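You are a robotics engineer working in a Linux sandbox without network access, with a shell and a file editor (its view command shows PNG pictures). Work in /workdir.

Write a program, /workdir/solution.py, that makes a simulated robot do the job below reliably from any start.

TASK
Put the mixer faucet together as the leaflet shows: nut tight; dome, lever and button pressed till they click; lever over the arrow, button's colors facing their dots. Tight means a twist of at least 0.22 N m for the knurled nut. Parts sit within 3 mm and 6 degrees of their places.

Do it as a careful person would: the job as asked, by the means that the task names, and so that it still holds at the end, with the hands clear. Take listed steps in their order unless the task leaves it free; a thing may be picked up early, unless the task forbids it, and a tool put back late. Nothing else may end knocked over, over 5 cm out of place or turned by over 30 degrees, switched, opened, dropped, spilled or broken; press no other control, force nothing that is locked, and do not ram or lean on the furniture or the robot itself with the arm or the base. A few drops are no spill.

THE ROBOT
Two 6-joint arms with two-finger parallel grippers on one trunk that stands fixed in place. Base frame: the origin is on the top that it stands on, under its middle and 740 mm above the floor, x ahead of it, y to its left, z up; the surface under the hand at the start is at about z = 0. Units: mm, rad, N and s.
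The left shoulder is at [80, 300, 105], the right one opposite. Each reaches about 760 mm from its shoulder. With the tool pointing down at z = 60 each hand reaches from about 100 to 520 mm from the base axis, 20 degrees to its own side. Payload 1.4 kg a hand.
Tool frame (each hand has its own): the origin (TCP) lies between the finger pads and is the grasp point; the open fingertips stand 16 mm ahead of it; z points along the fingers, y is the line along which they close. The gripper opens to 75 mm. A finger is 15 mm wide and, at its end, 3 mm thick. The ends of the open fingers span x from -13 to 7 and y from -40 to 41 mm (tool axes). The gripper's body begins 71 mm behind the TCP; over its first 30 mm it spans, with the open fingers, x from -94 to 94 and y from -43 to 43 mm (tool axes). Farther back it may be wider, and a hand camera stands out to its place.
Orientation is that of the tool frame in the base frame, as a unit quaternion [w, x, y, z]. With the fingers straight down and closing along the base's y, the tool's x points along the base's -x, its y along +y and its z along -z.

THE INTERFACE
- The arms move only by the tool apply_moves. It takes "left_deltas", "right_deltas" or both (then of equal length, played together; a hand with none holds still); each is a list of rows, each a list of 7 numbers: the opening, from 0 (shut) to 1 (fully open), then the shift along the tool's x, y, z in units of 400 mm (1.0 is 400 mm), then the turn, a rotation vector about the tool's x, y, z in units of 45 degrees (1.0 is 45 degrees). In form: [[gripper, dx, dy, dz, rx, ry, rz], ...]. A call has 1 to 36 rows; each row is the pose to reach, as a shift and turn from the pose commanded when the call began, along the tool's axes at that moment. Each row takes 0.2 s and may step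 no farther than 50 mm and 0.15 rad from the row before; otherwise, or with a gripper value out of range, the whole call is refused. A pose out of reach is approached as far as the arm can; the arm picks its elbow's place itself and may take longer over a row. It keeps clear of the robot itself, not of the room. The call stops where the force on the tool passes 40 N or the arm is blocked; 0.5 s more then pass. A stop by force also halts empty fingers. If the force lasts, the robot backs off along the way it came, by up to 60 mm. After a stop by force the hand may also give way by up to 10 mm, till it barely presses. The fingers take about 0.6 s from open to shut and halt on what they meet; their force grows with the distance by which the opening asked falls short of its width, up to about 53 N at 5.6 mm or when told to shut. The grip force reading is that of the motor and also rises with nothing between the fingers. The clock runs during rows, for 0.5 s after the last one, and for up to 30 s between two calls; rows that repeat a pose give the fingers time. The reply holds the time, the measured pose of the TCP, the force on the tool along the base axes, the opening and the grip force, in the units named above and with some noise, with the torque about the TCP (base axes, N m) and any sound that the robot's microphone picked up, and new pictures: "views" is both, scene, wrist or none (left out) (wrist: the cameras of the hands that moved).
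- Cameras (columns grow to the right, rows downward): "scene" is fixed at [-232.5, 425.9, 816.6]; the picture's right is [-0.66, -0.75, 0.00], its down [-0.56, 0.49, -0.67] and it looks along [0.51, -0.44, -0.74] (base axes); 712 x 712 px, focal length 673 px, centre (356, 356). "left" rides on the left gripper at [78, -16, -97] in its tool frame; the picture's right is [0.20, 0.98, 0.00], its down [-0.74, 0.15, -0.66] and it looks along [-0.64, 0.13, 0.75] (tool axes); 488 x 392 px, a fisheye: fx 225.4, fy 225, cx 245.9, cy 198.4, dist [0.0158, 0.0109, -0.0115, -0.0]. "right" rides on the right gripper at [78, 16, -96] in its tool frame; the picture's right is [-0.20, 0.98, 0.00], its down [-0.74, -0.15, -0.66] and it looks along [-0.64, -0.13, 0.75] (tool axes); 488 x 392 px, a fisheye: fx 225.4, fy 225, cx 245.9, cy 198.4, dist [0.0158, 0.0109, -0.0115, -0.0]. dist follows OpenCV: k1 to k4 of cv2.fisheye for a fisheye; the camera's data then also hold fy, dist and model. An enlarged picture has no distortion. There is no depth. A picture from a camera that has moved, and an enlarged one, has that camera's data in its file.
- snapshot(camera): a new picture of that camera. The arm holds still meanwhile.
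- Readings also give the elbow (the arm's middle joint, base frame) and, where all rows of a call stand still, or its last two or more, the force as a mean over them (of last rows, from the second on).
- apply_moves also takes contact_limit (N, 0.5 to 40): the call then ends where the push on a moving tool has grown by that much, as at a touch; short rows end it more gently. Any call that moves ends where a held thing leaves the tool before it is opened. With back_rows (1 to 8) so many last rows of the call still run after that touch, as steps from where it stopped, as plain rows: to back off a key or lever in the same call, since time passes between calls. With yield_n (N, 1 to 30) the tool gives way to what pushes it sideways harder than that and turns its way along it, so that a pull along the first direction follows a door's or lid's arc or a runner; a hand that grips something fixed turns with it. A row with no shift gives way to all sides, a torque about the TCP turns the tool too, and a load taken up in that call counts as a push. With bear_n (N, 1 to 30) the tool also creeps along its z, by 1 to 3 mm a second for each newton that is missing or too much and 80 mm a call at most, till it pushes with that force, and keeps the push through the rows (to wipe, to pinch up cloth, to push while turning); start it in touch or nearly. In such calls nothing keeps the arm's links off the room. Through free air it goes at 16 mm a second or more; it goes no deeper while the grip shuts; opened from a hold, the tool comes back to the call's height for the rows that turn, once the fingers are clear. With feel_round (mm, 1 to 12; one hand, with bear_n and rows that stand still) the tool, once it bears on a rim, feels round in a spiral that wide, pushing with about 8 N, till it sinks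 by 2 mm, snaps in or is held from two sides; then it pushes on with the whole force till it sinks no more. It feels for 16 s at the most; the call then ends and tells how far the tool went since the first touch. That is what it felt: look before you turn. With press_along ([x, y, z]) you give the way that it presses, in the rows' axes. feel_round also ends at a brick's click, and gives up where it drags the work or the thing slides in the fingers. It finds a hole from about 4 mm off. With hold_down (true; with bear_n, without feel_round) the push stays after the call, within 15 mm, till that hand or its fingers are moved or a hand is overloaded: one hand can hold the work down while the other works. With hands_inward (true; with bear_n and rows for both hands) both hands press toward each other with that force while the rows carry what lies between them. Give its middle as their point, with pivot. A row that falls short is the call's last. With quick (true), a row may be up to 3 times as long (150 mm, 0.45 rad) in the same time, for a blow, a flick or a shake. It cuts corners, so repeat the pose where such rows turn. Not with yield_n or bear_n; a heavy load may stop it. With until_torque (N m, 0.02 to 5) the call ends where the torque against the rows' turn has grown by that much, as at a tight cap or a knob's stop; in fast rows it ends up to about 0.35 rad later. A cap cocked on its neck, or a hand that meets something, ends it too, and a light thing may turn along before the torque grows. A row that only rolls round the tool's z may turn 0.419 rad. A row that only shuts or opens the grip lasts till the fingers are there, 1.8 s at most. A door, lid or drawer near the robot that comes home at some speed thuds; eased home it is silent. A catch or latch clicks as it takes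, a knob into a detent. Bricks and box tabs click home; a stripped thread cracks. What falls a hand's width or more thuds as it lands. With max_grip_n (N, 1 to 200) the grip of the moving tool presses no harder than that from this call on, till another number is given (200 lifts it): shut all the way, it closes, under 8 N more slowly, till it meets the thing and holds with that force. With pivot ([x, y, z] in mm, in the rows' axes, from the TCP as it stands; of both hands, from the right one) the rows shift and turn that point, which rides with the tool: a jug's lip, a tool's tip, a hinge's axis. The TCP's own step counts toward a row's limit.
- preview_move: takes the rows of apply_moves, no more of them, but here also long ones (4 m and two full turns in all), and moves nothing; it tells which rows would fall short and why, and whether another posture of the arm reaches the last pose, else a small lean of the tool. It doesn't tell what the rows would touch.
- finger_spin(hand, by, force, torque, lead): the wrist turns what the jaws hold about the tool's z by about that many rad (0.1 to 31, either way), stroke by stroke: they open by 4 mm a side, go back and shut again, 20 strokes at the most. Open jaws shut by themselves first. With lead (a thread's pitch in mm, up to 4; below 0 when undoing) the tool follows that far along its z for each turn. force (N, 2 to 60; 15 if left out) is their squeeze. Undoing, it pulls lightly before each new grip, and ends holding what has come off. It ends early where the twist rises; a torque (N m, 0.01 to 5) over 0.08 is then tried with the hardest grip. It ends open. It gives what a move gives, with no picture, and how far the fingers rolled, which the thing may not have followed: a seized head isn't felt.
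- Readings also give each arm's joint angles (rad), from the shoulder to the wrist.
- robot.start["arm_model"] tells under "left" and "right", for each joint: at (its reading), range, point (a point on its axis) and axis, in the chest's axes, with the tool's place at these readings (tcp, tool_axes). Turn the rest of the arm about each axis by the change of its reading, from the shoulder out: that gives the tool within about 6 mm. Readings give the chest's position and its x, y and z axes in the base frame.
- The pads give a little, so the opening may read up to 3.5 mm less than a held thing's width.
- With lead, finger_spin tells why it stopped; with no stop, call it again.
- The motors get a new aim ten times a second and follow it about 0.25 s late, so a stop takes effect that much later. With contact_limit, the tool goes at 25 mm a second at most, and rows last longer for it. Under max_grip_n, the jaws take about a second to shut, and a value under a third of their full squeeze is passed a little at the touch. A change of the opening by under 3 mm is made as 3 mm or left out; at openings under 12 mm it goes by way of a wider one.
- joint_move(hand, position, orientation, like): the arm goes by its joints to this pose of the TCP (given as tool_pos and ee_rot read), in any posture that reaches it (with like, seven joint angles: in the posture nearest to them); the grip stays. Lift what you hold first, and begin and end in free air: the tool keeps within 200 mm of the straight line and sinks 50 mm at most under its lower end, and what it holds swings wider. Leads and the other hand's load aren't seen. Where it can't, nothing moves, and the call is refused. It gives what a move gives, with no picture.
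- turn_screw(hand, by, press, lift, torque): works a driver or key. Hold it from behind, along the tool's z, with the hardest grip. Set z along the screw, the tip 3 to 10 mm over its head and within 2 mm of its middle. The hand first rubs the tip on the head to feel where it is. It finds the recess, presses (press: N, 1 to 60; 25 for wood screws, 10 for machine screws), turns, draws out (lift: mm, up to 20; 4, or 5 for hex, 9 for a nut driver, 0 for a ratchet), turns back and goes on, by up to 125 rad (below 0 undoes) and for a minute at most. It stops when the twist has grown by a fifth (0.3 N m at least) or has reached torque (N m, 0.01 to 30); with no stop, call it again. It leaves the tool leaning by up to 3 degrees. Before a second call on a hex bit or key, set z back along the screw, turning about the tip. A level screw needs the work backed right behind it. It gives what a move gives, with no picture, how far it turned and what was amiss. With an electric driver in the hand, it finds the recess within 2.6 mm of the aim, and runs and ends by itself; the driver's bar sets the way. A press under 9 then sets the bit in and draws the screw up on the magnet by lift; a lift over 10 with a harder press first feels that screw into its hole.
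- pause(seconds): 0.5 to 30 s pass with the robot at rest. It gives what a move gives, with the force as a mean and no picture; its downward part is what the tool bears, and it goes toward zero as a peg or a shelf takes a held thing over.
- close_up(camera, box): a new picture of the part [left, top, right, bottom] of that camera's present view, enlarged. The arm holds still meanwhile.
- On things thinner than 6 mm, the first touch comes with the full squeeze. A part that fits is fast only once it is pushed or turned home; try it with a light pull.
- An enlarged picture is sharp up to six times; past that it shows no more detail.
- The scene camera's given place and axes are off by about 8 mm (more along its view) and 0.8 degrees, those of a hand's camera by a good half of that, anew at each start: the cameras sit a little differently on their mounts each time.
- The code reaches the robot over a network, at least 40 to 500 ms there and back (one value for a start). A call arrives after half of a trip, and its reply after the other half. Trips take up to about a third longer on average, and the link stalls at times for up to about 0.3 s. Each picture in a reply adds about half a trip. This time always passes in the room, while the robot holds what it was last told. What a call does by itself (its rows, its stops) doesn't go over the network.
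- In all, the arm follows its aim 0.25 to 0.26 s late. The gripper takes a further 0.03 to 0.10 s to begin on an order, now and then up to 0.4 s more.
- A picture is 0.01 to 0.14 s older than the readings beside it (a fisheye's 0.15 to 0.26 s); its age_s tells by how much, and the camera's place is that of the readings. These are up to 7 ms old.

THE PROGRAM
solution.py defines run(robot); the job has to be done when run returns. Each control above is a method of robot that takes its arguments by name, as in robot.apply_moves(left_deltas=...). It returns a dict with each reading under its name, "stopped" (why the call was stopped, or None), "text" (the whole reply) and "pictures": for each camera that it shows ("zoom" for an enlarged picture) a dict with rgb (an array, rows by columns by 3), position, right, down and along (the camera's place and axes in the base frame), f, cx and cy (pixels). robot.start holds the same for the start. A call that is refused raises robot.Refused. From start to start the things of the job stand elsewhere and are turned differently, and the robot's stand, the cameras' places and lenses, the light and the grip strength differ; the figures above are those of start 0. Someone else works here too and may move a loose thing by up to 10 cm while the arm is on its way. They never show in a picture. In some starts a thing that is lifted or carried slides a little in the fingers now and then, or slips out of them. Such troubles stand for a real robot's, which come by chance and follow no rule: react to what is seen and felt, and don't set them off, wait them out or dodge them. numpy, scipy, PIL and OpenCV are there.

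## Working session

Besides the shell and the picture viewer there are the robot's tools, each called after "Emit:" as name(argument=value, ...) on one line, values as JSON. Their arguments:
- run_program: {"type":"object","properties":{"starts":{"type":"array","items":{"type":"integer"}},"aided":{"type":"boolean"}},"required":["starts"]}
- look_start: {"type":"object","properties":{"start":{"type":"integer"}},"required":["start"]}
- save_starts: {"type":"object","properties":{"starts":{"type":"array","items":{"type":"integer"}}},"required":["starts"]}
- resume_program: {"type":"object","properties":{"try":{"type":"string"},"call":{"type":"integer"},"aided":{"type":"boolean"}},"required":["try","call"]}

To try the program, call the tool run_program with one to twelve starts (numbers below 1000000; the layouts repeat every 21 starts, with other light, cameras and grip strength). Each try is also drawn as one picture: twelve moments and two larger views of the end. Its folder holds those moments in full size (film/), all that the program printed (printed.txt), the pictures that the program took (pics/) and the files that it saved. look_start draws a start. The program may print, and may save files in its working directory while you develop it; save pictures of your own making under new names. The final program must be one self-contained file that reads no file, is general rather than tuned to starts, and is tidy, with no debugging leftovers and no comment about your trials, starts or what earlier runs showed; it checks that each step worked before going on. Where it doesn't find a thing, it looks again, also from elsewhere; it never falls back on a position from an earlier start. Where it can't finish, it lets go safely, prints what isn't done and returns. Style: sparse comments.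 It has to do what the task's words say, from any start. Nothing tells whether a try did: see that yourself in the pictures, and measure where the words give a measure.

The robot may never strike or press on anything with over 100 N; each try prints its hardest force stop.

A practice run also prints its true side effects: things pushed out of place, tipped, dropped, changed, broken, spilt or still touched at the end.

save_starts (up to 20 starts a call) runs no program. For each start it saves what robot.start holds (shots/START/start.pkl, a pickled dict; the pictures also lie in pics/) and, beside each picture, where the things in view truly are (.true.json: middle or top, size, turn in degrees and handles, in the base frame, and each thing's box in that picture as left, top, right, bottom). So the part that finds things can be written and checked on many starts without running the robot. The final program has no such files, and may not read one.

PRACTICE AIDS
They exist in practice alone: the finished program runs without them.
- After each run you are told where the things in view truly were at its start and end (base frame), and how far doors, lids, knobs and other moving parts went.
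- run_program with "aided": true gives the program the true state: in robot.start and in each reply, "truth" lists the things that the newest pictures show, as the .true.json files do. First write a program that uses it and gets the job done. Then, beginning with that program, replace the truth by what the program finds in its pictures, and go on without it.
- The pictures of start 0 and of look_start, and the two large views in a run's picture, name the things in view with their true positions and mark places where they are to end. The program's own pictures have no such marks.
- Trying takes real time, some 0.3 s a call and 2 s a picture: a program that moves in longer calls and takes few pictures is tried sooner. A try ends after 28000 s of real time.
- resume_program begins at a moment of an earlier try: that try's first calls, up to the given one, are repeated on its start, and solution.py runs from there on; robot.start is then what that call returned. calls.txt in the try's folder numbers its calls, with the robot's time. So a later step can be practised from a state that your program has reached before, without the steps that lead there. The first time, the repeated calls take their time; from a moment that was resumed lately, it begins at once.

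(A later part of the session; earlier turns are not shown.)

```bash
cd /workdir; sed -n 300,600p src/f_job.py
```

```text
        self.travel(arm, arm.motors_for(raised(goal, above if self.on_faucet(goal) else LIFT) @ inv(arm.hold)))
        part.failed_grasps.pop()
        if self.check_hold(arm) > 8:
            return
        if self.on_faucet(goal):
            checkpoint(self, "hover " + part.name)  #D
            self.insert(arm, goal)
        else:
            fallen = part.fallen
            self.set_down(arm, goal)
            if fallen:
                part.lose()

    def hand_over(self, part):
        """Rights a round part that lies upside down: one hand takes it by its foot and holds it out to the other."""
        if not self.cell.holders():
            grips = (turn(0, 0, rad(range(0, 360, 15)))[:, None] @ grasps(part)[0]).reshape(-1, 4, 4)
            choice = self.cell.choose(part, part.pose[None], grips, 3 * (1 - grips[:, 2, 2]))
            if not choice:
                part.lose()
                raise Trouble(f"no hand can turn the {part.name} over")
            self.take(choice[0], part, choice[1])
            self.withdraw(choice[0])
        giver, taker = sorted(self.arms, key=lambda arm: not arm.load)
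        self.check_hold(giver)
        motors, grasp = self.cell.meeting(giver)
        self.travel(giver, motors)
        offered = copy.copy(part)
        offered.pose = giver.carried
        self.take(taker, offered, grasp)
        giver.load, taker.load, part.pose = None, part, level(part.pose)
        giver.grip(part.opening)
        giver.trace(between(giver.tool, giver.tool @ shift(0, 0, -50), 15))

    def drag(self, ring):
        """Slides a ring out of a tight place with the shut fingers in its hole, and gives whether it did."""
        path = self.cell.way_out(ring)
        if path is None:
            return False
        low, high = np.percentile(ring.points()[:, 2], [0, 100])
        azimuth, lean = np.reshape(np.meshgrid(rad(range(0, 360, 15)), rad([8, 15, 22, 29])), (2, -1))
        tips = inv(ring.pose) @ shift(*ring.middle()[:2], 0) @ fingertips(azimuth, lean, -5, max(high - 7, low + 0.3))
        width, ring.width, ring.opening = ring.width, 0, 0
        try:
            choice = self.cell.choose(ring, path[[0, -1]], tips, abs(lean - rad(20)))
            if choice:
                arm, grasp = choice
                self.take(arm, ring, grasp)
                arm.creep(path @ grasp)
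                arm.unload().lose()
        finally:
            ring.width = width
        return bool(choice)

    def set_down(self, arm, goal):
        arm.descend(goal @ inv(arm.hold), arm.hold[:3, 3], 1.5)
        self.release(arm)

    def insert(self, arm, goal):
        part = arm.load
        mouth, above = vector(0, 0, part.entry), part.entry - goal[2, 3]
        arm.descend(raised(goal, above + 12) @ inv(arm.hold), arm.hold[:3, 3], 1.5)
        off = at(self.sight_block(arm), mouth) - at(self.block.pose, mouth)
        print("  trim", off)  #D
        goal = shift(*off) @ goal
        self.check_hold(arm)
        arm.descend(raised(goal, above + 3) @ inv(arm.hold), arm.hold[:3, 3], 0.5)
        print("  settle", (arm.carried - raised(goal, above + 3))[:3, 3], pp(arm.carried))  #D
        self.sounds.clear()
        self.slide(arm, goal, 2.5 if part.shape is BUTTON else 4)
        self.release(arm)

    def slide(self, arm, goal, slack):
        """Lowers the held part to the goal, wiggling it where it catches farther above than slack."""
        step, depth = 6.0, goal[2, 3]
        while arm.carried[2, 3] > depth + 2:
            before, lead = arm.carried[2, 3], arm.lead
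            aim = max(before - step, depth - 1)
            arm.creep(at_height(goal, np.linspace(before, aim, 4)[1:]) @ inv(arm.hold))
            print("    slide", round(aim, 1), pp(arm.carried), arm.force)  #D
            if arm.carried[2, 3] < before - 0.4 * (before - aim):
                step = min(step + 3, 15)
            elif arm.carried[2, 3] < depth + slack:
                break
            else:
                arm.lead, step = lead, 6.0
                self.wiggle(arm, goal)

    def wiggle(self, arm, goal):
        """Rubs the held part to and fro in a star under a light push, till it sinks."""
        top, lag, bias = arm.carried[2, 3], 5.0, np.zeros(2)
        for k in range(32):
            here = (arm.carried - goal)[:2, 3]
            spot = min(2 + 0.15 * k, 5) * np.array([np.cos(2.7 * k), np.sin(2.7 * k)])
            way = unit(spot - here)
            aims = np.linspace(here + 0.7 * lag * way, spot + lag * way, 4) + bias
            rocking = np.linspace(0, (-1) ** k * min(0.02 + 0.005 * k, 0.14), 4) * (arm.load.shape in (CARTRIDGE, LEVER))
            arm.trace(shift(*aims.T, 0) @ at_height(goal, top) @ turn(0, 0, rocking) @ inv(arm.hold), 2 + k / 16)
            print("    wiggle", k, spot, round(lag, 1), bias, pp(arm.carried), arm.force)  #D
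            if arm.carried[2, 3] < max(top - 2.5, goal[2, 3] + 2):
                return
            short = spot - (arm.carried - goal)[:2, 3]
            lag, bias = np.clip(lag + 0.6 * short @ way, 1, 14), np.clip(bias + 0.3 * short, -6, 6)
        raise Trouble(f"the {arm.load.name} does not go on")

    def press(self, part):
        """Pushes on the part's top with the fingertips, ever harder, and gives whether it has clicked."""
        azimuth, lean = np.reshape(np.meshgrid(rad(range(0, 360, 10)), rad(range(6, 42, 7))), (2, -1))
        tips = fingertips(azimuth, lean, 2.5, part.shape.middle[2] + part.shape.half[2])
        choice = self.cell.choose(part, part.pose[None], raised(tips, 3), ((lean - rad(13)) / rad(15)) ** 2)
        if not choice:
            raise Trouble(f"no hand can press the {part.name}")
        arm, T = choice[0], part.pose @ raised(choice[1], -3)
        arm.opening, heard = part.span, len(self.sounds)
        self.travel(arm, arm.motors_for(raised(T, 35)))
        T = shift(*(at(self.sight_block(arm), T[:3, 3]) - at(self.block.pose, T[:3, 3]))[:2], 0) @ T
        arm.descend(raised(T, 2.5), [6, 0, 16], 0.6)
        for force in range(3, 52 if not self.clicked() else 16 if part.shape is BUTTON else 28, 4):
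            stop = arm.trace(T, force)
            print("  push", force, at(arm.tool, [6, 0, 16]), np.degrees(rotvec(arm.tool @ inv(T))), arm.force, arm.width)  #D
            if stop or len(self.sounds) > heard or arm.force[2] > 32:
                break
        arm.trace(T)
        arm.rise(35)
        part.loose = not self.clicked()
        return not part.loose

    def clicked(self):
        return self.sounds[-1:] not in ([], ["pop"])

    def swivel(self, part):
        """Turns a part on the faucet toward the arrow."""
        for angle in -self.askew(part) * np.array([1, 0.5, 0.25]):
            choice = self.cell.choose(part, part.pose @ turn(0, 0, np.linspace(0, angle, 7)), *grasps(part))
            if choice:
                break
        else:
            raise Trouble(f"no hand can turn the {part.name}")
        arm, grasp = choice
        self.take(arm, part, raised(grasp, -1.5 * (part.shape is BUTTON)))
        arc = about(self.block.pose[:3, 3], turn(0, 0, np.linspace(0, angle, 12))) @ arm.tool
        arm.creep(arc)
        arm.creep(arc[-1])
        self.release(arm)
        part.leeway = min(part.leeway + rad(0.4), rad(4.5))

    def strokes(self, nut):
        """The arm and the longest clockwise sweep of its tool round the nut."""
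        sweeps = []
        for arm, lean in itertools.product(self.arms, rad([15, 22, 29])):
            azimuths = arm.azimuth(nut.pose[:3, 3]) + rad(np.arange(80, -81, -8))
            tools = shift(*self.block.pose[:2, 3], 0) @ fingertips(azimuths, lean, 8 * lean - 6.5, nut.pose[2, 3] + 5)
            motors = arm.motors_for(raised(tools[:, None], np.array([-6, 10, 50])))
            free = room(motors).min(1) > 0.08
            free[free] = self.cell.gaps(arm, motors[free, 1:], 75, nut).min((1, 2)) > 3
            sweeps += [(arm, tools[list(run)]) for ok, run in itertools.groupby(range(len(free)), lambda i: free[i]) if ok]
        arm, sweep = max(sweeps + [(None, [])], key=lambda option: len(option[1]))
        if len(sweep) < 6:
            raise Trouble("no hand can turn the nut")
        return arm, sweep

    def tighten(self, nut):
        """Screws the nut down, stroke by stroke, till it resists the twist in two strokes running."""
        arm, sweep = self.strokes(nut)
        arm.opening, tight = 75, False
        self.travel(arm, arm.motors_for(raised(sweep[0], 50)))
        for _ in range(4 + 200 // (len(sweep) - 1)):
            arm.descend(sweep[0], [0, 0, 12], 1.5)
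            arm.grip(0, max_grip_n=19)
            if abs(arm.width - nut.width) > 4:
                raise Trouble("the fingers missed the nut")
            start = heading(arm.tool)
            stop = arm.trace(between(sweep[0], sweep[5], angle=0.025) if tight else sweep[1:], 3, until_torque=TWIST)
            turned = (start - heading(arm.tool) + 0.3) % (2 * np.pi) - 0.3
            print("  stroke", np.degrees(turned).round(1), stop, arm.reply[arm.name + "_wrist_torque"], arm.width)  #D
            resists = bool(stop) or arm.torque[2] > TWIST
            arm.grip(75)
            if stop and "torque" not in stop:
                raise Trouble(f"the {arm.name} hand stopped: {stop}")
            if resists and tight:
                nut.loose = False
                return self.withdraw(arm)
            tight = resists
            sweep = raised(sweep, -PITCH * turned / (2 * np.pi))
            arm.trace(sweep[int(max(turned, 0) / rad(8))::-1])
        raise Trouble("the nut does not get tight")

    # ---- the whole

    def advance(self, part):
        """Takes the next step toward a part's being mounted, and gives whether it is."""
        for arm in self.arms:
            self.withdraw(arm)
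        part.loose |= part.snaps and self.sounds[-1:] == ["pop"]
        if part.pose is None:
            self.find(part)
        held = self.cell.holders()
        if held or not self.on_faucet(part.pose):
            if not part.keyed and tilt(part.pose) > INVERTED:
                self.hand_over(part)
            elif held or part.keyed or not self.drag(part):
                self.move_part(part)
            return False
        if not self.inspect(part):
            if part not in self.done:
                part.lose()
            raise Trouble(f"the {part.name} is not seen on the faucet")
        seated = part in self.done or self.seated(part, part.pose)
        if part.shape is NUT and part.pose[2, 3] < part.seat + part.drop + 4 and (part.loose or not seated):
            self.tighten(part)
        elif not seated:
            self.move_part(part)
        elif part.keyed and part.shape is not CARTRIDGE and abs(self.askew(part)) > part.leeway + rad(5) * part.loose:
            self.swivel(part)
        elif not part.loose:
            return True
        elif not self.press(part):
            print(f"The {part.name} does not click.")
            self.move_part(part)
        return False

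    def mount(self, part):
        self.sounds.clear()
        for _ in range(14):
            try:
                if self.advance(part):
                    return
            except (Trouble, ValueError) as trouble:
                print(f"{part.name}: {trouble}")
        raise Trouble(f"the {part.name} is not in its place")

    def assemble(self):
        self.find_block()
        self.calibrate()
        checkpoint(self, "calibrated")  #D
        for part in self.parts:
            self.find(part)
        checkpoint(self, "found")  #D
        for part in self.parts:
            self.mount(part)
            self.done.append(part)
            if part.shape is SPOUT:  # from now on, fingers on its collar would also grip the nut
                part.grip_x, part.width, part.opening, part.grips = OUTLET, 25, 40, {88: 0, 94: 0.6}
            checkpoint(self, "done " + part.name)  #D
        for part in self.parts:
            if part.shape in (SPOUT, LEVER):
                self.mount(part)

    def retire(self):
        """Sets down whatever a hand still holds and parks both arms."""
        for arm in self.arms:
            with contextlib.suppress(Trouble, ValueError):
                self.withdraw(arm)
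                if arm.load:
                    self.put_aside(arm)
        for arm in self.arms:
            with contextlib.suppress(Trouble):
                self.move(arm, arm.parking())

    def put_aside(self, arm):
        """Sets a held part down in a free spot: the right way up if the hand can, else as it comes."""
        part = arm.load
        for attitude in (*part.rests, pose((leaning(0, rad(20)) @ arm.hold)[:3, :3], 0)):
            spots = self.cell.free_spots(part, attitude)[:, None] @ turn(0, 0, rad([0] if part.keyed else range(0, 360, 20)))
            spots = raised(spots[:, :, None], np.array([0, 4, 8])).reshape(-1, 4, 4)
            cost = self.cell.effort(arm, part, spots, inv(arm.hold)[None])[:, 0] + spots[:, 2, 3]
            if np.isfinite(cost).any():
                with contextlib.suppress(Trouble):
                    self.travel(arm, arm.motors_for(raised(spots[cost.argmin()], LIFT) @ inv(arm.hold)))
                    self.set_down(arm, spots[cost.argmin()])
            if not arm.load:
                return
        raise Trouble(f"there is no place for the {part.name}")


def run(robot):
    job = Job(robot)
    try:
        job.assemble()
        print("The faucet is assembled.")
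    except (Trouble, Missing) as trouble:
        print(f"Stopped: {trouble}. Not mounted:", ", ".join(p.name for p in job.parts if p not in job.done) or "none")
    finally:
        job.retire()
```

```bash
cd /workdir; cat src/d_arm.py src/b_shapes.py
```

```text
# ---------------------------------------------------------------- the arms

LOW = np.array([-2.583, -1.536, 0.035, -1.536, 0.035, -2.059])
HIGH = np.array([3.019, 2.059, 3.054, 1.536, 3.107, 2.059])
WRIST_TO_TCP = np.array([44, 0, 166.3])
SAG = rad([0, 0.06, 0.14, 0.2, 0.75, 0.5])
STIFFNESS = np.array([85, 85, 85, 10, 10, 10])


def links(side, q):
    """The frames of the six joints and of the tool; side is 1 for the left arm, -1 for the right."""
    q = np.moveaxis(q, -1, 0)
    steps = (shift(60, 300 * side, 105) @ turn(0, 0, -side * q[0]),
             shift(20, 0, 0) @ turn(0, q[1], 0),
             shift(0, 0, 264) @ turn(0, q[2] - np.pi / 2, 0),
             shift(245, 0, 60) @ turn(0, q[3] - np.pi / 2, 0),
             shift(0, 0, -74) @ turn(side * (q[4] - np.pi / 2), 0, 0),
             turn(0, 0, side * q[5]),
             np.diag([-1, 1, -1, 1]) @ shift(*WRIST_TO_TCP))
    return np.array(list(itertools.accumulate(steps, np.matmul)))


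def joints(side, T):
    """Joint angles for tool poses; nan where the arm is too short."""
    x, y, z = np.moveaxis(at(T, -WRIST_TO_TCP) - [60, 300 * side, 105], -1, 0)
    azimuth = np.arctan2(y, x)
    R = turn(0, 0, -azimuth) @ T
    pitch = np.arctan2(R[..., 0, 2], -R[..., 2, 2])
    yaw = np.arcsin(np.clip(R[..., 1, 2], -1, 1))
    r, z = np.hypot(x, y) - 20 - 74 * np.sin(pitch), z + 74 * np.cos(pitch)
    c = (264 ** 2 + r * r + z * z - 245 ** 2 - 60 ** 2) / (2 * 264 * np.hypot(r, z))
    upper = np.pi / 2 - np.arctan2(z, r) - np.arccos(np.where(abs(c) < 0.995, c, np.nan))
    fore = np.pi / 2 - np.arctan2(z - 264 * np.cos(upper), r - 264 * np.sin(upper)) + np.arctan2(60, 245)
    back = turn(0, -pitch, 0).swapaxes(-1, -2) @ R
    roll = np.arctan2(back[..., 0, 1], -back[..., 0, 0])
    return vector(-azimuth * side, upper, fore - upper, np.pi - pitch - fore, np.pi / 2 + side * yaw, -side * roll)


def levers(side, frames, point, force):
    """The torque (N m) that a force at a point puts on each joint."""
    axes = np.array([s * F[..., :3, i] for F, i, s in zip(frames, (2, 1, 1, 1, 0, 2), (-side, 1, 1, 1, side, side))])
    return np.moveaxis((np.cross(point - frames[:6, ..., :3, 3], force) * axes).sum(-1), 0, -1) / 1000


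def weight(side, q):
    frames = links(side, np.nan_to_num(q))
    masses = ((1, [0, 0, 132], 12), (2, [122, 0, 30], 9), (3, [0, 0, -37], 4), (5, [-5, 0, -60], 10))
    return sum(levers(side, frames, at(frames[i], p), -m * UP) * (np.arange(6) <= i) for i, p, m in masses)


def room(q):
    """How far the joints are from their stops."""
    return np.nan_to_num(np.minimum(q - LOW, HIGH - q).min(-1), nan=-1.0)


def finger(width, side):
    """Points on both faces of a finger, in the tool's frame."""
    points = []
    for z in (16, 11, 5, -3, -12, -22, -33, -45, -56):
        back, thickness = np.interp(z, [-58, -52, -39, 16], [-96, -80, -58, -6]), np.interp(z, [-55, -10, 16], [24, 7, 3])
        for x in np.linspace(back, 6.5, int((6.5 - back) / (4 + (16 - z) / 7)) + 1):
            points += [(x, side * (width / 2 + y), z) for y in (0, thickness)]
    return np.array(points)


def hand(width, side):
    """Balls (x, y, z, radius) that make up a hand."""
    fingers = np.r_[finger(width, 1), finger(width, -1)]
    palm = [(x, y, -73, 15) for x in np.linspace(-81, -7, 5) for y in np.linspace(-1, 1, 5) * max(28, width / 2 + 9)]
    motor = [(-44, 0, z, 33) for z in (-110, -140, -170, -200)]
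    camera = [(x, -16 * side * x / 84, -108, 12) for x in (10, 32, 54)] + [(84, -16 * side, -104, 22)]
    return np.r_[np.c_[fingers, np.zeros(len(fingers))], palm, motor, camera]


class Arm:
    """One arm. Its poses are true ones in the block's frame: the readings, put right by calibration."""

    def __init__(self, robot, name, sounds):
        self.robot, self.name, self.sounds, self.side = robot, name, sounds, 1 if name == "left" else -1
        self.lens = {k: v for k, v in robot.start["pictures"][name].items() if k != "rgb"}
        self.offsets, self.sag, self.stand = np.zeros(6), SAG, np.eye(4)
        self.read(robot.start)
        self.aim = self.motors.copy()
        self.given_mount = inv(links(self.side, self.motors)[-1]) @ camera_pose(self.lens)
        self.mount = self.given_mount
        self.opening, self.lead, self.load, self.hold = self.width, np.zeros(6), None, None

    def read(self, reply):
        self.reply = reply
        angles = np.delete(reply[self.name + "_joint angles"], 2)
        q = joints(self.side, pose(links(self.side, angles)[-1, :3, :3], reply[self.name + "_tool_pos"]))
        self.motors = q if abs(q - angles).max() < 0.02 else angles
        self.width = reply[self.name + "_grip_width"]
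        self.force, self.torque = np.array(reply[self.name + "_ft_force"]), np.array(reply[self.name + "_wrist_torque"])

    def listen(self, reply):
        for line in reply["text"].splitlines():
            if line.startswith("heard"):
                self.sounds += re.findall("snap|click|pop", line)

    def frames(self, motors):
        return self.stand @ links(self.side, motors + self.offsets + self.sag * weight(self.side, motors))

    def tool_at(self, motors):
        return self.frames(motors)[-1]

    @property
    def tool(self):
        return self.tool_at(self.motors)

    @property
    def carried(self):
        return self.tool @ self.hold

    @property
    def base(self):
        return at(self.stand, [60, 300 * self.side, 0])

    def motors_for(self, T):
        q = joints(self.side, inv(self.stand) @ T) - self.offsets
        return q - self.sag * weight(self.side, q)

    def azimuth(self, point):
        return np.arctan2(point[1] - self.base[1], point[0] - self.base[0])

    def parking(self):
        azimuth = max(0.6 * self.side, np.arcsin(np.clip((WALL + 135 - self.base[1]) / 230, -1, 0.3)))
        return self.motors_for(shift(*self.base) @ turn(0, 0, azimuth) @ shift(230, 0, 240) @ leaning(0, rad(25)))

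    def rows(self, aims):
        steps = inv(links(self.side, self.aim)[-1]) @ links(self.side, aims)[-1]
        rows = np.c_[np.full(len(steps), min(self.opening / 75, 1.0)), steps[:, :3, 3] / 400, rotvec(steps) / (np.pi / 4)]
        return {self.name + "_deltas": rows.tolist()}

    def allows(self, T):
        """Whether the robot, which keeps its hands off its body, lets the tool come down to this pose with a little to spare."""
        nearer = shift(*6 * unit((self.base - T[:3, 3]) * [1, 1, 0])) @ T
        aims = self.motors_for(np.array([raised(T, 35), T, nearer]))
        aims = aims[room(aims) > 0]
        way = np.linspace(self.aim, aims[0], 7)[1:-1]
        way[:, 2] = np.minimum(way[:, 2], 1.7)
        try:
            text = self.robot.preview_move(**self.rows(np.r_[way, aims]))["text"]
        except self.robot.Refused:
            return True
        return not re.search("row [678]: [^;]*body", text)

    def play(self, aims, **options):
        """Runs through joint aims. Gives why the robot stopped, or None."""
        aims = np.array(aims)
        for i in range(0, len(aims), 36):
            try:
                self.read(self.robot.apply_moves(**self.rows(aims[i:i + 36]), **options))
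            except self.robot.Refused as refusal:
                raise Trouble(f"the {self.name} arm refused a move: {refusal}") from refusal
            self.aim = aims[i:i + 36][-1]
            self.listen(self.reply)
            if self.load and self.width < self.load.width - 7:
                part = self.unload()
                part.lose()
                self.slacken()
                raise Trouble(f"the {part.name} slipped out")
            if self.reply["stopped"]:
                self.slacken()
                break
        return self.reply["stopped"]

    def slacken(self):
        self.aim, self.lead = self.motors.copy(), np.zeros(6)

    def unload(self):
        part, self.load.pose, self.load = self.load, self.carried, None
        return part

    def go(self, aims):
        """A move through free air."""
        stop = self.play(aims)
        if stop:
            raise Trouble(f"the {self.name} arm stopped: {stop}")
        self.aim = np.clip(self.aim, self.motors - 0.03, self.motors + 0.03)
        self.lead = self.aim - self.motors

    def grip(self, opening, **options):
        self.opening = opening
        return self.play([self.aim] * 2, **options)

    def trace(self, poses, push=0.0, **options):
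        """Runs through tool poses, allowing for the joints' friction and bearing down with this force."""
        poses = np.reshape(poses, (-1, 4, 4))
        q = self.motors_for(poses)
        if room(q).min() < 0:
            raise Trouble(f"out of the {self.name} arm's reach")
        path = [self.aim]
        for aim in q + self.lead + levers(self.side, self.frames(q), poses[:, :3, 3], -push * UP) / STIFFNESS:
            path += self.swing(path[-1], aim)
        return self.play(path[1:] + path[-1:], **options)

    def creep(self, T):
        """A step that also makes up for what the last one fell short."""
        if self.trace(T):
            raise Trouble(f"the {self.name} hand met something")
        self.lead = np.clip(self.aim - self.motors, -0.04, 0.04)

    def descend(self, T, point, tolerance):
        """Brings a point of the tool down to its place in ever shorter steps, so that the joints do not reverse."""
        tries = 4
        for _ in range(24):
            miss = at(self.tool, point) - at(T, point)
            centred = norm(miss[:2]) < tolerance
            if miss[2] < tolerance:
                tries -= 1
                if centred or not tries:
                    return
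            self.creep(raised(T, max(0.55 * miss[2] - (tolerance if centred else 0.2), min(miss[2] - 0.2, 0))))
        self.slacken()
        if norm(miss) > 8:
            raise Trouble(f"the {self.name} hand does not get down")

    def rise(self, height):
        """Straight up, as far as the arm reaches."""
        aims = self.motors_for(between(self.tool, raised(self.tool, height), 10))
        path = [self.aim]
        for aim in itertools.takewhile(lambda q: room(q) > 0, aims):
            path += self.swing(path[-1], aim)
        self.go(path)

    def swing(self, a, b):
        """Joint aims from a to b, in steps that a row may take."""
        for n in itertools.count(int(abs(b - a).max() / 0.1) + 1):
            aims = a + np.outer(0.5 - 0.5 * np.cos(np.linspace(0, np.pi, n + 1)), b - a)
            tools = links(self.side, aims)[-1]
            steps = inv(tools[:-1]) @ tools[1:]
            if norm(steps[:, :3, 3], axis=1).max() < 40 and norm(rotvec(steps), axis=1).max() < 0.13:
                return list(aims[1:])

    def fisheye(self, C):
        r = np.maximum(np.hypot(C[..., 0], C[..., 1]), 1e-9)
        a = np.arctan2(r, C[..., 2])
        a = a * np.polyval([*self.lens["dist"][::-1], 1], np.minimum(a * a, 2))
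        return C[..., :2] * (a / r)[..., None] * [self.lens["f"], self.lens["fy"]] + [self.lens["cx"], self.lens["cy"]]

    def look(self, points, margin=6):
        """An enlarged picture that holds these points."""
        uv = self.fisheye(at(inv(self.tool @ self.mount), points))
        low = np.clip(uv.min(0) - margin, [30, 0], [420, 300])
        high = np.clip(uv.max(0) + margin, low + 30, [458, 340])
        reply = self.robot.close_up(camera=self.name, box=[int(v) for v in (*low, *high)])
        self.listen(reply)
        picture = reply["pictures"]["zoom"]
        motors = joints(self.side, camera_pose(picture) @ inv(self.given_mount))
        self.motors = motors if np.isfinite(motors).all() else self.motors
        view = View(picture, self.tool @ self.mount)
        view.motors = self.motors
        for side in (1, -1):
            view.blank(at(self.tool, finger(self.width - 2, side) * [1.05, 1.03, 1.05]))
        return view

    def calibrate(self, views, blocks):
        """Fits joint offsets, sag, camera mount and stand to the block's poses in these views."""
        motors, cameras = np.array([v.motors for v in views]), inv(blocks) @ np.array([v.camera for v in views])
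        spread = np.r_[[0.015] * 3, [0.04] * 3, [0.007] * 3, [4] * 3, [0.03] * 3, [20] * 3, SAG * 0.4 + 1e-5]
        stand, base = self.stand, self.base

        def misses(x):
            self.offsets, self.mount = x[:6], self.given_mount @ twist(x[6:12])
            self.stand, self.sag = about(base, twist(x[12:18])) @ stand, SAG + x[18:]
            D = inv(cameras) @ self.tool_at(motors) @ self.mount
            return np.r_[D[:, :3, 3].ravel(), 250 * rotvec(D).ravel(), 0.5 * x / spread]

        x = least_squares(misses, np.zeros(len(spread)), x_scale=spread, loss="soft_l1").x
        return np.sqrt(np.mean(misses(x)[:3 * len(motors)] ** 2))


# ---------------------------------------------------------------- the things
# The world frame is the block's: its origin lies on the table under the faucet, and the arrow points along -x.
# A part's origin is at its foot, and its lug, handle or tube points along -x.

SLAB, FLOOR = 33.0, 4.0
MARKS = np.array([[-20, 55, SLAB], [-20, -55, SLAB], [-45, 0, SLAB]])
ARROW = np.array([[-37, 12.9, SLAB], [-37, -12.9, SLAB], [-61, 0, SLAB]])
SLAB_CORNERS = np.array([[x, y, SLAB] for x in (-65, 65) for y in (-85, 85)])
BLOCK = Shape(Box([-65, -85, 0], [65, 85, SLAB], step=8),
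              Lathe([(21.15, SLAB), (21.15, 108), (20, 119.5), (18.6, 121), (17.5, 118), (17.5, 85), (0, 85), (0, SLAB)], [0, 3]),
              Lines(*(circle(8.9, SLAB, mark, 1.5) for mark in MARKS[:2]), *(segment(ARROW[i - 1], ARROW[i], 1.5) for i in range(3))))

FOOT = Shape(Lathe([(29, 0), (29, 6), (26.5, 10), (21.8, 10), (21.8, 0)], [0, 2, 3, 4]))
GLIDE = Shape(Lathe([(26.05, 0), (26.05, 2.5), (21.85, 2.5), (21.85, 0)], range(4)))
OUTLET = -131.5
SPOUT = Shape(Lathe([(26.4, 0), (26.4, 49.8), (22.1, 49.8), (22.1, 0)], range(4)), rod(9.4, (-28, 20.2), (-121, 94.5)),
              Lathe([(10.8, 70), (10.8, 78), (12.3, 78), (12.3, 102), (8.3, 106), (0, 106), (0, 70)], [0, 2, 3, 4], shift(OUTLET, 0, 0)))
CARTRIDGE = Shape(Lathe([(17.45, 0), (17.45, 36.3), (11, 36.3), (11, 52.8), (9.5, 54.5), (0, 54.5), (0, 0)], range(4)),
                  Box([-4.4, -4.4, 54], [4.4, 4.4, 75.1]), Box([-21, -3.75, 27.6], [-17, 3.75, 35.3], step=0.8))
NUT = Shape(Lathe([(26.4, 0), (26.6, 20), (20.1, 20), (20.1, 26.9), (11.8, 26.9), (11.4, 18.2), (22.9, 14), (22.9, 0)], [*range(6), 7]))
DOME = Shape(Lathe([(27, 0), (27, 8.5), (25.5, 12), (23.4, 15), (20, 17), (12.7, 18), (12.7, 15), (20.9, 6), (20.9, 0)], [0, 5, 8]))
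SOCKET = np.array([[4.6, 4.6, 0.3], [-4.6, 4.6, 0.3], [-4.6, -4.6, 0.3], [4.6, -4.6, 0.3]])
LEVER = Shape(Lathe([(16, 0.3), (17, 1.3), (17, 28.4), (15.5, 30.5), (8.4, 30.5), (8.4, 23), (0, 23), (0, 0.3)], range(6)),
              Bar([-92, -7.85, 19.45], [-13, 7.85, 27.3], 2.5), Lines(*(segment(SOCKET[i - 1], SOCKET[i], 1) for i in range(4))))
BUTTON = Shape(Lathe([(7.55, 0), (7.55, 11), (6.6, 12.45), (0, 12.45), (0, 0)], [0, 2], step=1))

RIM = [Box([-85, -135, 0], [-81, 135, 10], step=6), Box([81, -135, 0], [85, 135, 10], step=6),
       Box([-85, -135, 0], [85, -131, 10], step=6), Box([-85, 131, 0], [85, 135, 10], step=6)]
RING_RESTS = [Box([-70, y - 2, FLOOR], [-14, y + 2, 13]) for y in (-12, 12, 76, 100)] + [Box([27, 80.5, FLOOR], [57, 93.5, 74])]
LEVER_REST = [Box([-53, -94.5, FLOOR], [-31, -86.5, 23])]
TRAYS = [Shape(*RIM, *RING_RESTS), Shape(*RIM, *LEVER_REST)]

LEAFLET_ZONE = Shape(Box([0, -340, -40], [150, 340, 310], shift(105, 0, 0) @ turn(0, rad(27), 0), step=30))
WALL = -555.0
TABLE = np.array([[-260, -550], [170, 550]])
MAST = Shape(Lathe([(60, 0), (60, 70), (40, 120), (40, 600), (0, 600), (0, 0)], [0, 3], step=30))
PLINTH = Shape(Lathe([(38, 0), (38, 50), (50, 60), (50, 100), (0, 100), (0, 0)], [0, 3], step=30),
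               Box([-36, -100, 0], [36, 100, 20], step=30))
UPPER_ARM = Shape(Box([-38, -45, -35], [38, 45, 300], step=30))
FOREARM = Shape(Box([-45, -45, -40], [290, 45, 105], step=30))
HAND = Shape(Box([-100, -65, -260], [105, 65, 30], step=30))

# Colours as log(R / B) and log(G / sqrt(R B)), then how far each may stray.
PALE, BRASS, BLUE = (0.27, 0.02, 0.33, 0.2), (1.7, 0.35, 0.6, 0.3), (-1.1, -0.02, 0.42, 0.2)
RED, SLATE = (1.0, -0.5, 0.8, 0.36), (-0.45, 0.04, 0.33, 0.2)

FALLEN, INVERTED = rad(55), rad(125)
SPARES = (15, 7)  # how much wider than a part the fingers open: as a rule, and in tight places


class Thing:
    def __init__(self, name, shape, place=None):
        self.name, self.shape, self.pose = name, shape, place

    def points(self):
        return at(self.pose, self.shape.skin)

    def middle(self):
        return at(self.pose, self.shape.middle)

    def hides(self, P, eye):
        inward = inv(self.pose)
        return self.shape.hides(at(inward, P), at(inward, eye))


class Part(Thing):
    """Its foot meets the faucet at the height entry and ends at seat; the fingers let go of it higher by drop.

    Grips are heights of the fingertips over the foot, each with what speaks against it. Waists are where it is pinched when fallen.
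    Rests are its rolls and pitches at rest, in degrees, the proper one first.
    A picture has to bear the part out with the score clear. A part that snaps on is pressed with the fingers span apart.
    """

    def __init__(self, name, shape, width, grips, entry, seat, clear, drop=0, keyed=False, span=None,
                 rests=((0, 0),), waists=(), colour=PALE):
        super().__init__(name, shape)
        self.width, self.grips, self.grip_x, self.entry, self.seat, self.drop = width, grips, 0, entry, seat, drop
        self.clear, self.keyed, self.span, self.waists, self.colour = clear, keyed, span, waists, colour
        self.rests = [turn(rad(roll), 0, 0) @ turn(0, rad(pitch), 0) for roll, pitch in rests]
        self.snaps = span is not None
        self.last_seen, self.loose = None, self.snaps or shape is NUT
        self.opening, self.failed_grasps, self.leeway = width + SPARES[0], [], rad(3 if shape is BUTTON else 2)

    @property
    def fallen(self):
        return self.pose is not None and tilt(self.pose) > FALLEN

    def core(self, T):
        """Points of the part in this pose, near where it is gripped."""
        return at(T, self.shape.skin[abs(self.shape.skin[:, 0] - self.grip_x) < 85])

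    def resting(self, x, y, yaw, floor, attitude):
        """Poses in which the part's lowest point lies on a floor."""
        return shift(x, y, floor - at(attitude, self.shape.skin)[..., 2].min(-1)) @ turn(0, 0, yaw) @ attitude

    def lose(self):
        if self.pose is not None:
            self.last_seen, self.pose = self.pose, None


def kit():
    sideways, either_way = ((85, 0), (-85, 0)), ((0, 0), (180, 0))
    any_side = (0, 0), (90, 0), (-90, 0), (0, 90), (0, -90)
    return [Part("foot ring", FOOT, 57, {0: 0}, 121, 33, 0.72, drop=12, rests=either_way, waists=(1,)),
            Part("lower glide ring", GLIDE, 51, {-4: 0, -2.5: 0.3, -0.5: 1.5}, 121, 44.5, 0.74, drop=12),
            Part("spout", SPOUT, 52, {14: 0, 27: 0.6, 36: 1.2}, 121, 48, 0.56, keyed=True, rests=((0, -30), (0, 0), *sideways), waists=(25, 43)),
            Part("upper glide ring", GLIDE, 51, {-4: 0, -2.5: 0.3, -0.5: 1.5}, 121, 99, 0.74, drop=8),
            Part("cartridge", CARTRIDGE, 22, {41: 0}, 121, 85, 0.7, keyed=True, rests=any_side, waists=(45, 49), colour=BLUE),
            Part("nut", NUT, 53, {4: 0, 10: 0.6}, 124, 103.5, 0.65, drop=6, rests=(*either_way, (90, 0)), waists=(8, 14), colour=BRASS),
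            Part("dome", DOME, 53, {2: 0, 6: 9}, 131, 124.5, 0.63, span=29, rests=either_way, waists=(4,)),
            Part("lever", LEVER, 34, {7: 0}, 160, 143.5, 0.68, keyed=True, span=20, rests=((0, -15), (0, 0), *sideways, (177, 0)),
                 waists=(7, 12)),
            Part("button", BUTTON, 15, {8: 0}, 174, 167.5, 0.68, keyed=True, span=0, rests=any_side, waists=(5, 7.5), colour=RED)]
```

```bash
cd /workdir; cat src/c_vision.py
```

```text
# ---------------------------------------------------------------- pictures

def camera_pose(picture):
    axes = np.c_[picture["right"], picture["down"], picture["along"]]
    return pose(Rotation.from_matrix(axes).as_matrix(), picture["position"])


class View:
    """An undistorted picture with its camera's pose."""

    def __init__(self, picture, camera):
        self.rgb, self.f, self.camera = picture["rgb"], picture["f"], camera
        self.centre = np.array([picture["cx"], picture["cy"]]) - 0.5
        gain = 110 / max(self.rgb.mean(), 30)
        self.smooth = cv2.GaussianBlur(10 * np.sqrt(self.rgb.astype(np.float32) * np.float32(gain) + 8), (0, 0), 1.0)
        self.free = np.ones(self.rgb.shape[:2], np.float32)
        self.edge_maps = {}

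    @property
    def eye(self):
        return self.camera[:3, 3]

    def pixel(self, P):
        C = at(inv(self.camera), P)
        return C[..., :2] / np.maximum(C[..., 2:], 1e-3) * self.f + self.centre

    def zoom(self, point):
        """Pixels per mm."""
        return self.f / norm(point - self.eye)

    def slopes(self, P, pivot, ways):
        """How far the points' pixels move along these ways with a turn about the pivot and a shift."""
        C = at(inv(self.camera), P)
        g = (np.c_[ways, -(ways * C[:, :2]).sum(1) / C[:, 2]] * self.f / C[:, 2:]) @ self.camera[:3, :3].T
        return np.c_[np.cross(P - pivot, g), g]

    def on_plane(self, uv, z):
        way = vector(*np.moveaxis((uv - self.centre) / self.f, -1, 0), 1) @ self.camera[:3, :3].T
        return self.eye + way * ((z - self.eye[2]) / np.minimum(way[..., 2], -1e-3))[..., None]

    def sample(self, image, uv, border=cv2.BORDER_REPLICATE):
        grid = np.clip(uv, -9, 9999).astype(np.float32).reshape(len(uv), -1, 2)
        values = cv2.remap(image, grid, None, cv2.INTER_LINEAR, borderMode=border)
        return values.reshape(uv.shape[:-1] + image.shape[2:])

    def colours(self, P):
        return self.sample(self.rgb, self.pixel(P)).astype(float)

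    def likeness(self, colour):
        """How well each pixel has this colour."""
        r, g, b = np.moveaxis(np.log(cv2.GaussianBlur(self.rgb, (0, 0), 1.2) + np.float32(6)), -1, 0)
        return np.exp(-((r - b - colour[0]) / colour[2]) ** 4 - ((g - (r + b) / 2 - colour[1]) / colour[3]) ** 4) * self.free

    def share(self, likeness, P):
        return self.sample(likeness, self.pixel(P), cv2.BORDER_CONSTANT).mean(-1)

    def shows(self, P):
        return self.sample(self.free, self.pixel(P), cv2.BORDER_CONSTANT) > 0.99

    def blank(self, P):
        """Leaves out the outline of these points."""
        cv2.fillConvexPoly(self.free, cv2.convexHull(np.clip(self.pixel(P), -20000, 20000).astype(np.int32)), 0)

    def outline(self, shape, T, screens):
        """The shape's edges that this view should show, and their share of all."""
        P, t = shape.edges(at(inv(T), self.eye))
        seen = np.ones(len(P), bool)
        for screen in screens:
            seen &= ~screen.hides(at(T, P), self.eye)
        seen &= self.shows(at(T, P))
        return P[seen], t[seen], seen.mean()

    def find_edges(self, P, t, reach):
        """Searches across each edge: gives its normals, offsets (px) and weights."""
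        uv = self.pixel(P)
        way = unit(self.pixel(P + 0.01 * t) - uv)
        normal = np.c_[-way[:, 1], way[:, 0]]
        k = np.arange(-int(reach) - 2, int(reach) + 3)
        spots = uv[:, None] + normal[:, None] * k[:, None]
        profile = sum(self.sample(self.smooth, spots + s * way[:, None]) for s in (-2, 0, 2)) / 3
        g = norm(profile[:, 2:] - profile[:, :-2], axis=-1) / 2
        a, b, c, k = g[:, :-2], g[:, 1:-1], g[:, 2:], k[2:-2]
        peak = (b >= a) & (b > c) & (b > 0.8)
        best = (peak * np.sqrt(b) * np.exp(-(k / reach) ** 2)).argmax(1)
        pick = np.arange(len(P)), best
        offset = k[best] + 0.5 * (a - c)[pick] / np.minimum((a - 2 * b + c)[pick], -1e-6)
        weight = peak[pick] * np.minimum(b[pick] / 3, 1)
        return normal, np.where(weight > 0, offset, 0), weight

    def edge_map(self, slack):
        """For eight directions, how clearly (in per cent) an edge runs that way within so many pixels."""
        if slack not in self.edge_maps:
            gx, gy = (cv2.Sobel(self.smooth, -1, *order, scale=1 / 8) for order in ((1, 0), (0, 1)))
            doubled = (gy * gy - gx * gx).sum(-1) - 2j * (gx * gy).sum(-1)
            strength = np.clip((np.sqrt(abs(doubled)) - 0.6) / 3, 0, 1) * self.free
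            disc = cv2.getStructuringElement(cv2.MORPH_ELLIPSE, (2 * (slack // 2) + 1,) * 2)
            maps = np.array([cv2.GaussianBlur(cv2.dilate(np.float32(strength * np.cos(np.angle(doubled) / 2 - a) ** 12), disc),
                                              (0, 0), 0.3 + slack / 3) for a in np.arange(8) * np.pi / 8])
            maps = np.where(self.free > 0, maps - 0.7 * np.roll(maps, 4, 0), 0.1)
            self.edge_maps[slack] = np.int8(np.rint(100 * np.pad(maps, ((0, 0), (1, 1), (1, 1)), constant_values=0.1)))
        return self.edge_maps[slack]

    def rate(self, shape, poses, slack, count=96):
        """How well the picture's edges bear out each pose, to within slack mm."""
        C = (inv(self.camera) @ poses).astype(np.float32)
        R, origin = C[:, :3, :3], C[:, None, :3, 3]
        P, t = shape.sketch(-(origin @ R)[:, 0], count) @ R.swapaxes(1, 2)
        P += origin
        flat = P[..., :2] / np.maximum(P[..., 2:], 1)
        way = t[..., :2] - flat * t[..., 2:]
        maps = self.edge_map(int(np.clip(slack * self.zoom(poses[len(poses) // 2, :3, 3]), 1, 24)))
        u, v = np.moveaxis(np.clip(flat * np.float32(self.f) + np.float32(self.centre + 1.5), 0, len(maps[0]) - 1).astype(int), -1, 0)
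        return maps[np.rint(np.arctan2(way[..., 1], way[..., 0]) * np.float32(8 / np.pi)).astype(int) % 8, v, u].mean(1) / 100

    def solve(self, T, P, uv, firmness=0.0):
        """The pose, near T, that puts the points P on the pixels uv; also their misses."""
        x = np.zeros(6)
        prior = firmness * np.diag(1 / np.repeat([0.07, 15], 3) ** 2) + 1e-9 * np.eye(6)
        for scale in (30, 10, 4, 2, 1, 0.7, 0.5, 0.5):
            W = at(T, P)
            miss = uv - self.pixel(W)
            J = np.vstack([self.slopes(W, W.mean(0), np.tile(axis, (len(P), 1))) for axis in np.eye(2)])
            w = np.tile(1 / (1 + (norm(miss, axis=1) / scale) ** 2), 2) if len(P) > 8 else np.ones(len(J))
            step = np.linalg.solve((J.T * w) @ J + prior, (J.T * w) @ miss.T.ravel() - prior @ x)
            x, T = x + step, about(W.mean(0), twist(step)) @ T
        return T, uv - self.pixel(at(T, P))


def fit(views, shape, T, doubt, reaches=(2, 1.5, 1, 0.7, 0.5), screens=()):
    """Draws a shape's edges onto those in the views. Doubt: how far off T's turns and shifts may be. Gives pose and score."""
    prior, moved = np.diag(10 / np.square(doubt)), np.zeros(6)
    for i, reach in enumerate(reaches):
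        if i % 3 == 0:
            outlines = [(view, *view.outline(shape, T, screens)) for view in views]
            outlines = [(view, P, t) for view, P, t, share in outlines if len(P) > 12 and share > 0.15]
            if not outlines:
                return T, 0.0
        rows = []
        for view, P, t in outlines:
            pixels = max(reach * view.zoom(T[:3, 3]), 2)
            normal, offset, weight = view.find_edges(at(T, P), t @ T[:3, :3].T, pixels)
            rows.append((view.slopes(at(T, P), T[:3, 3], normal), offset, weight, np.full(len(P), pixels)))
        J, offset, weight, pixels = map(np.concatenate, zip(*rows))
        step = np.zeros(6)
        for sharpness in (1, 2, 3):
            w = weight / (1 + ((offset - J @ step) * sharpness / pixels) ** 2) ** 2
            step = np.linalg.solve((J.T * w) @ J + prior, (J.T * w) @ offset - prior @ moved)
        moved, T = moved + step, about(T[:3, 3], twist(step)) @ T
    return T, float(np.mean(weight * np.exp(-2 * ((offset - J @ step) / pixels) ** 2)))


def refine(views, shape, guesses, doubt, slacks=(3, 1.5, 0.8), screens=()):
    """Searches round the guessed poses, ever more finely, and fits the best. Gives pose and score."""
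    dice, poses = np.random.default_rng(0), np.reshape(guesses, (-1, 4, 4))
    for i, slack in enumerate(slacks):
        steps = twist((dice.normal(size=(3000, 6)) * doubt * 0.4 ** i).T)
        steps[:len(poses)] = np.eye(4)
        poses = poses[np.arange(3000) % len(poses)]
        pivots = shift(*at(poses, shape.middle).T)
        poses = pivots @ steps @ inv(pivots) @ poses
        poses = poses[np.argsort(-sum(view.rate(shape, poses, slack) for view in views))[:40]]
    T, score = max((fit(views, shape, T, doubt, screens=screens) for T in poses[[0, 2, 6]]), key=lambda result: result[1])
    for *step, nearer in dice.normal(size=(16, 7)):
        nudge = shift(*4 * nearer * unit(views[-1].eye - T[:3, 3])) @ about(T[:3, 3], twist(np.minimum(doubt, [0.03] * 3 + [0.5] * 3) * step))
        other, better = fit(views, shape, nudge @ T, doubt, screens=screens)
        if better > score + 0.02 + 0.015 * norm((other - T)[:3, 3]):
            T, score = other, better
    return T, score


def spot_block(view):
    """The block's pose from its two dots and its arrow, or None."""
    hue, sat, val = cv2.split(cv2.cvtColor(cv2.GaussianBlur(view.rgb, (0, 0), 0.8), cv2.COLOR_RGB2HSV))
    hues = ((hue < 8) | (hue > 168), (hue > 100) & (hue < 132), (hue > 16) & (hue < 36))
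    islands = [[], [], []]
    for colour, found in zip(hues, islands):
        for floor in (120, 170):
            _, _, stats, middles = cv2.connectedComponentsWithStats(np.uint8(colour & (sat > floor) & (val > 40)))
            for stat, uv in zip(stats[1:], middles[1:]):
                if stat[4] < 12:
                    continue
                p, *near = view.on_plane(uv + [[0, 0], [1, 0], [0, 1]], SLAB)
                area = stat[4] * norm(np.cross(*(near - p)))
                if 100 < area < 600 and stat[4] > 0.3 * stat[2] * stat[3] and norm(p) < 800:
                    found.append((uv, p))
    best, least = None, 0.25
    for marks in itertools.product(*islands):
        red, blue, arrow = (complex(*p[:2]) for _, p in marks)
        scale = (red - blue) / complex(*(MARKS[0] - MARKS[1])[:2])
        miss = abs(arrow - (red + blue) / 2 - scale * (MARKS[2, 0] - MARKS[0, 0])) / 60 + abs(abs(scale) - 1) / 2
        if miss < least:
            origin = (red + blue) / 2 - scale * MARKS[0, 0]
            best, least = (shift(origin.real, origin.imag, 0) @ turn(0, 0, np.angle(scale)), marks), miss
    return None if best is None else view.solve(best[0], MARKS, np.array([uv for uv, _ in best[1]]), 1.0)[0]


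class Granite:
    """A map of the block's speckled top, made from this run's pictures; it gives the block's pose exactly."""
    SCALE = 2.5
    GRID = np.stack(np.meshgrid(np.arange(-80, 80, 1 / SCALE), np.arange(-100, 100, 1 / SCALE), [SLAB],
                                indexing="ij"), -1)[:, :, 0]

    def __init__(self, views, poses):
        self.map, self.known = self.flatten(views[0], poses[0])
        pairs = [self.pairs(v, T, 24) for v, T in zip(views, poses)]
        usable = [(v, T, p) for v, T, p in zip(views, poses, pairs) if len(p[0]) > 25]
        if len(usable) < 4:
            raise Trouble("the block is not seen well enough")
        dots = np.median([[self.dot(v, v.solve(T, *p)[0], mark) for mark in MARKS[:2]] for v, T, p in usable], 0)

        def warp(P, h):
            """Takes skew and perspective out of the map, and keeps the dots in their places."""
            z, (red, blue), marks = (Q[:, 0] + 1j * Q[:, 1] for Q in (P, dots, MARKS))
            z, red, blue = ((w + complex(*h[:2]) * w.conj()) / (1 + (h[2] * w.real + h[3] * w.imag) / 50) for w in (z, red, blue))
            z = marks[0] + (z - red) * (marks[1] - marks[0]) / (blue - red)
            return vector(z.real, z.imag, SLAB)

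        h = least_squares(lambda h: np.concatenate([v.solve(T, warp(P, h), uv)[1].ravel() for v, T, (P, uv) in usable]),
                          np.zeros(4), loss="soft_l1", f_scale=0.3, max_nfev=12).x
        flats = [self.flatten(v, v.solve(T, warp(P, h), uv)[0]) for v, T, (P, uv) in usable]
        self.known = np.sum([ok for _, ok in flats], 0) > 0
        self.map = np.ma.median(np.ma.array([f for f, _ in flats], mask=[~ok for _, ok in flats]), 0).filled(0).astype(np.float32)

    def dot(self, view, T, mark):
        colour = view.colours(at(T, self.GRID))
        away = norm(self.GRID - mark, axis=-1)
        tint = colour[..., 0] - colour[..., 2]
        inner, outer = np.median(tint[away < 5]), np.median(tint[(away > 11) & (away < 14)])
        return self.GRID[((tint - outer) / (inner - outer) > 0.5) & (away < 12)].mean(0)

    def flatten(self, view, T):
        way = unit(at(inv(T), view.eye) - self.GRID)
        along = np.clip(-(self.GRID * way)[..., :2].sum(-1) / np.maximum((way[..., :2] ** 2).sum(-1), 1e-6), 0, 95 / way[..., 2])
        clear = norm((self.GRID + along[..., None] * way)[..., :2], axis=-1) > 24
        ok = clear & view.shows(at(T, self.GRID)) & (abs(self.GRID[..., :2]) < [63, 83]).all(-1)
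        flat = view.sample(view.rgb.astype(np.float32).mean(-1), view.pixel(at(T, self.GRID)))
        mean = cv2.GaussianBlur(flat, (0, 0), 8)
        return (flat - mean) / (mean + 10), ok

    def pairs(self, view, T, reach, half=13):
        """Map points and the pixels at which the view shows them."""
        flat, ok = self.flatten(view, T)
        usable = cv2.erode(np.uint8(ok & self.known), np.ones((2 * half + 1,) * 2, np.uint8))
        edge, points, moved = half + reach, [], []
        for i, j in itertools.product(*(range(edge, n - edge, 18) for n in flat.shape)):
            if not usable[i, j]:
                continue
            c = cv2.matchTemplate(flat[i - edge:i + edge + 1, j - edge:j + edge + 1],
                                  self.map[i - half:i + half + 1, j - half:j + half + 1], cv2.TM_CCOEFF_NORMED)
            a, b = np.unravel_index(c.argmax(), c.shape)
            if c[a, b] > 0.65 and 0 < min(a, b) and max(a, b) < 2 * reach:
                fine = [0.5 * (u - w) / min(u - 2 * v + w, -1e-6) for u, v, w in (c[a - 1:a + 2, b], c[a, b - 1:b + 2])]
                points.append(self.GRID[i, j])
                moved.append(self.GRID[i, j] + np.r_[np.add([a, b], fine) - reach, 0] / self.SCALE)
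        return np.reshape(points, (-1, 3)), view.pixel(at(T, np.reshape(moved, (-1, 3))))

    def track(self, view, T=np.eye(4)):
        """The block's pose, or None."""
        for reach in (28, 6):
            P, uv = self.pairs(view, T, reach)
            if len(P) < 20:
                return None
            T, miss = view.solve(T, P, uv)
        good = P[norm(miss, axis=1) < 0.7]
        return T if len(good) >= 20 and np.linalg.eigvalsh(np.cov(good[:, :2].T))[0] > 40 else None


def button_turn(views, T):
    """The button's pose, turned so that its red half lies toward its +y."""
    angles = rad(np.arange(0, 360, 3))
    spots = np.concatenate([vector(r * np.cos(angles), r * np.sin(angles), 12.45) for r in (3, 4, 5)])
    for _ in range(2):
        colours = np.mean([view.colours(at(T, spots)) for view in views], 0)
        tint = (colours[:, 0] - colours[:, 2]) / (colours[:, 0] + colours[:, 2] + 20)
        red = np.clip((tint - np.mean(np.percentile(tint, [20, 80]))) * 8, -1, 1) @ spots
        T = T @ turn(0, 0, np.arctan2(red[1], red[0]) - np.pi / 2)
    return T


def button_end(view, T):
    """The button's pose, the right way up: its foot has a sharp rim where its head has a bevel."""
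    flip = about(BUTTON.middle, turn(np.pi, 0, 0))
    if at(inv(T), view.eye)[2] < BUTTON.middle[2]:
        T, _ = refine([view], BUTTON, T @ flip, [0.03] * 3 + [1.5] * 3, (1.5, 0.8))
    P, t = circle(7.55, 11.4, step=0.5)
    near = P[:, :2] @ unit(at(inv(T), view.eye)[:2]) > 3.5
    _, _, rim = view.find_edges(at(T, P[near]), t[near] @ T[:3, :3].T, max(0.3 * view.zoom(T[:3, 3]), 1.5))
    return T @ flip if rim.mean() > 0.75 else T


def lug_turn(view, T):
    """The cartridge's pose, turned so that its white lug and its square stem fit the picture."""
    poses = T @ turn(0, 0, rad(np.arange(0, 360, 3)))
    lug = at(poses, vector(-19.5, [-2, 0, 2], 35.4))
    hidden = CARTRIDGE.hides(at(inv(T), lug[:, 1]) + 1.5 * UP, at(inv(T), view.eye))
    white = np.where(hidden, 0.4, view.share(view.likeness(PALE), lug))
    return poses[np.argmax(view.rate(CARTRIDGE, poses, 0.8) + 0.3 * white)]


def sightings(view, part, known, dice):
    """The likeliest places and attitudes of a loose part in a view: for each a rating and some poses."""
    like = view.likeness(part.colour)
    scale = view.zoom(view.on_plane(np.full(2, len(like) / 2), 0))
    like *= np.clip(3.5 - 5 * cv2.blur(like, (int(90 * scale) | 1,) * 2), 0, 1)
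    for thing in known:
        for uv in view.pixel(at(thing.pose, np.r_[thing.shape.skin, thing.shape.flesh])).clip(-99, 999):
            cv2.circle(like, uv.astype(int).tolist(), int(6 * scale), 0, -1)
    uv = np.argwhere(cv2.erode(like, np.ones((3, 3))) > 0.5)[:, ::-1]
    spots = view.on_plane(uv, 20)
    uv = uv[((spots[:, :2] > TABLE[0]) & (spots[:, :2] < TABLE[1])).all(1) & (norm(spots - view.eye, axis=1) < 520)]
    if len(uv) < 10:
        return []
    n, likely = min(30000, len(uv) * (2 + 10 * part.keyed)), []
    for rest in part.rests:
        poses = part.resting(0, 0, dice.uniform(0, 2 * np.pi, n), FLOOR, rest)
        anchors = at(poses, dice.choice(part.shape.flesh, (n, 1)))[:, 0]
        poses = shift(*(view.on_plane(dice.choice(uv, n), anchors[:, 2]) - anchors).T) @ poses
        rating = view.rate(part.shape, poses, 5, 24) + 0.3 * view.share(like, at(poses, part.shape.flesh[:10]))
        likely.append(poses[np.argsort(-rating)[:500]])
    poses = np.concatenate(likely)
    share = view.share(like, at(poses, part.shape.flesh))
    rating = (view.rate(part.shape, poses, 4) + 0.3 * share) * (share > 0.12)
    middles, found = at(poses, part.shape.middle), []
    while len(found) < 6 and rating.max() > 0.4:
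        best = rating.argmax()
        rivals = rating * (norm(middles - middles[best], axis=1) < 25) * (abs(tilt(poses) - tilt(poses[best])) < 0.7)
        found.append((rating.max(), poses[np.argsort(-rivals)[:min(12, np.count_nonzero(rivals))]]))
        rating = rating - rivals
    return found


def spot_trays(views):
    grid = np.stack(np.meshgrid(*map(np.arange, *TABLE, (5, 5)), [FLOOR]), -1).reshape(-1, 3)
    votes = sum((view.share(view.likeness(SLATE), grid[:, None]) - 0.4) * view.shows(grid) for view in views)
    trays = []
    for side, shape in zip((1, -1), TRAYS):
        blue = grid[(votes > 0) & (side * grid[:, 1] > 0)]
        if len(blue) > 600:
            way = np.linalg.eigh(np.cov(blue[:, :2].T))[1][:, 0]
            guess = shift(*blue.mean(0)[:2], 0) @ turn(0, 0, np.arctan(way[1] / way[0]))
            T, _ = refine(views, shape, guess, [0.001, 0.001, 0.1, 12, 12, 0.2], (16, 8, 4))
            trays.append(Thing("tray", shape, T))
    return trays
```

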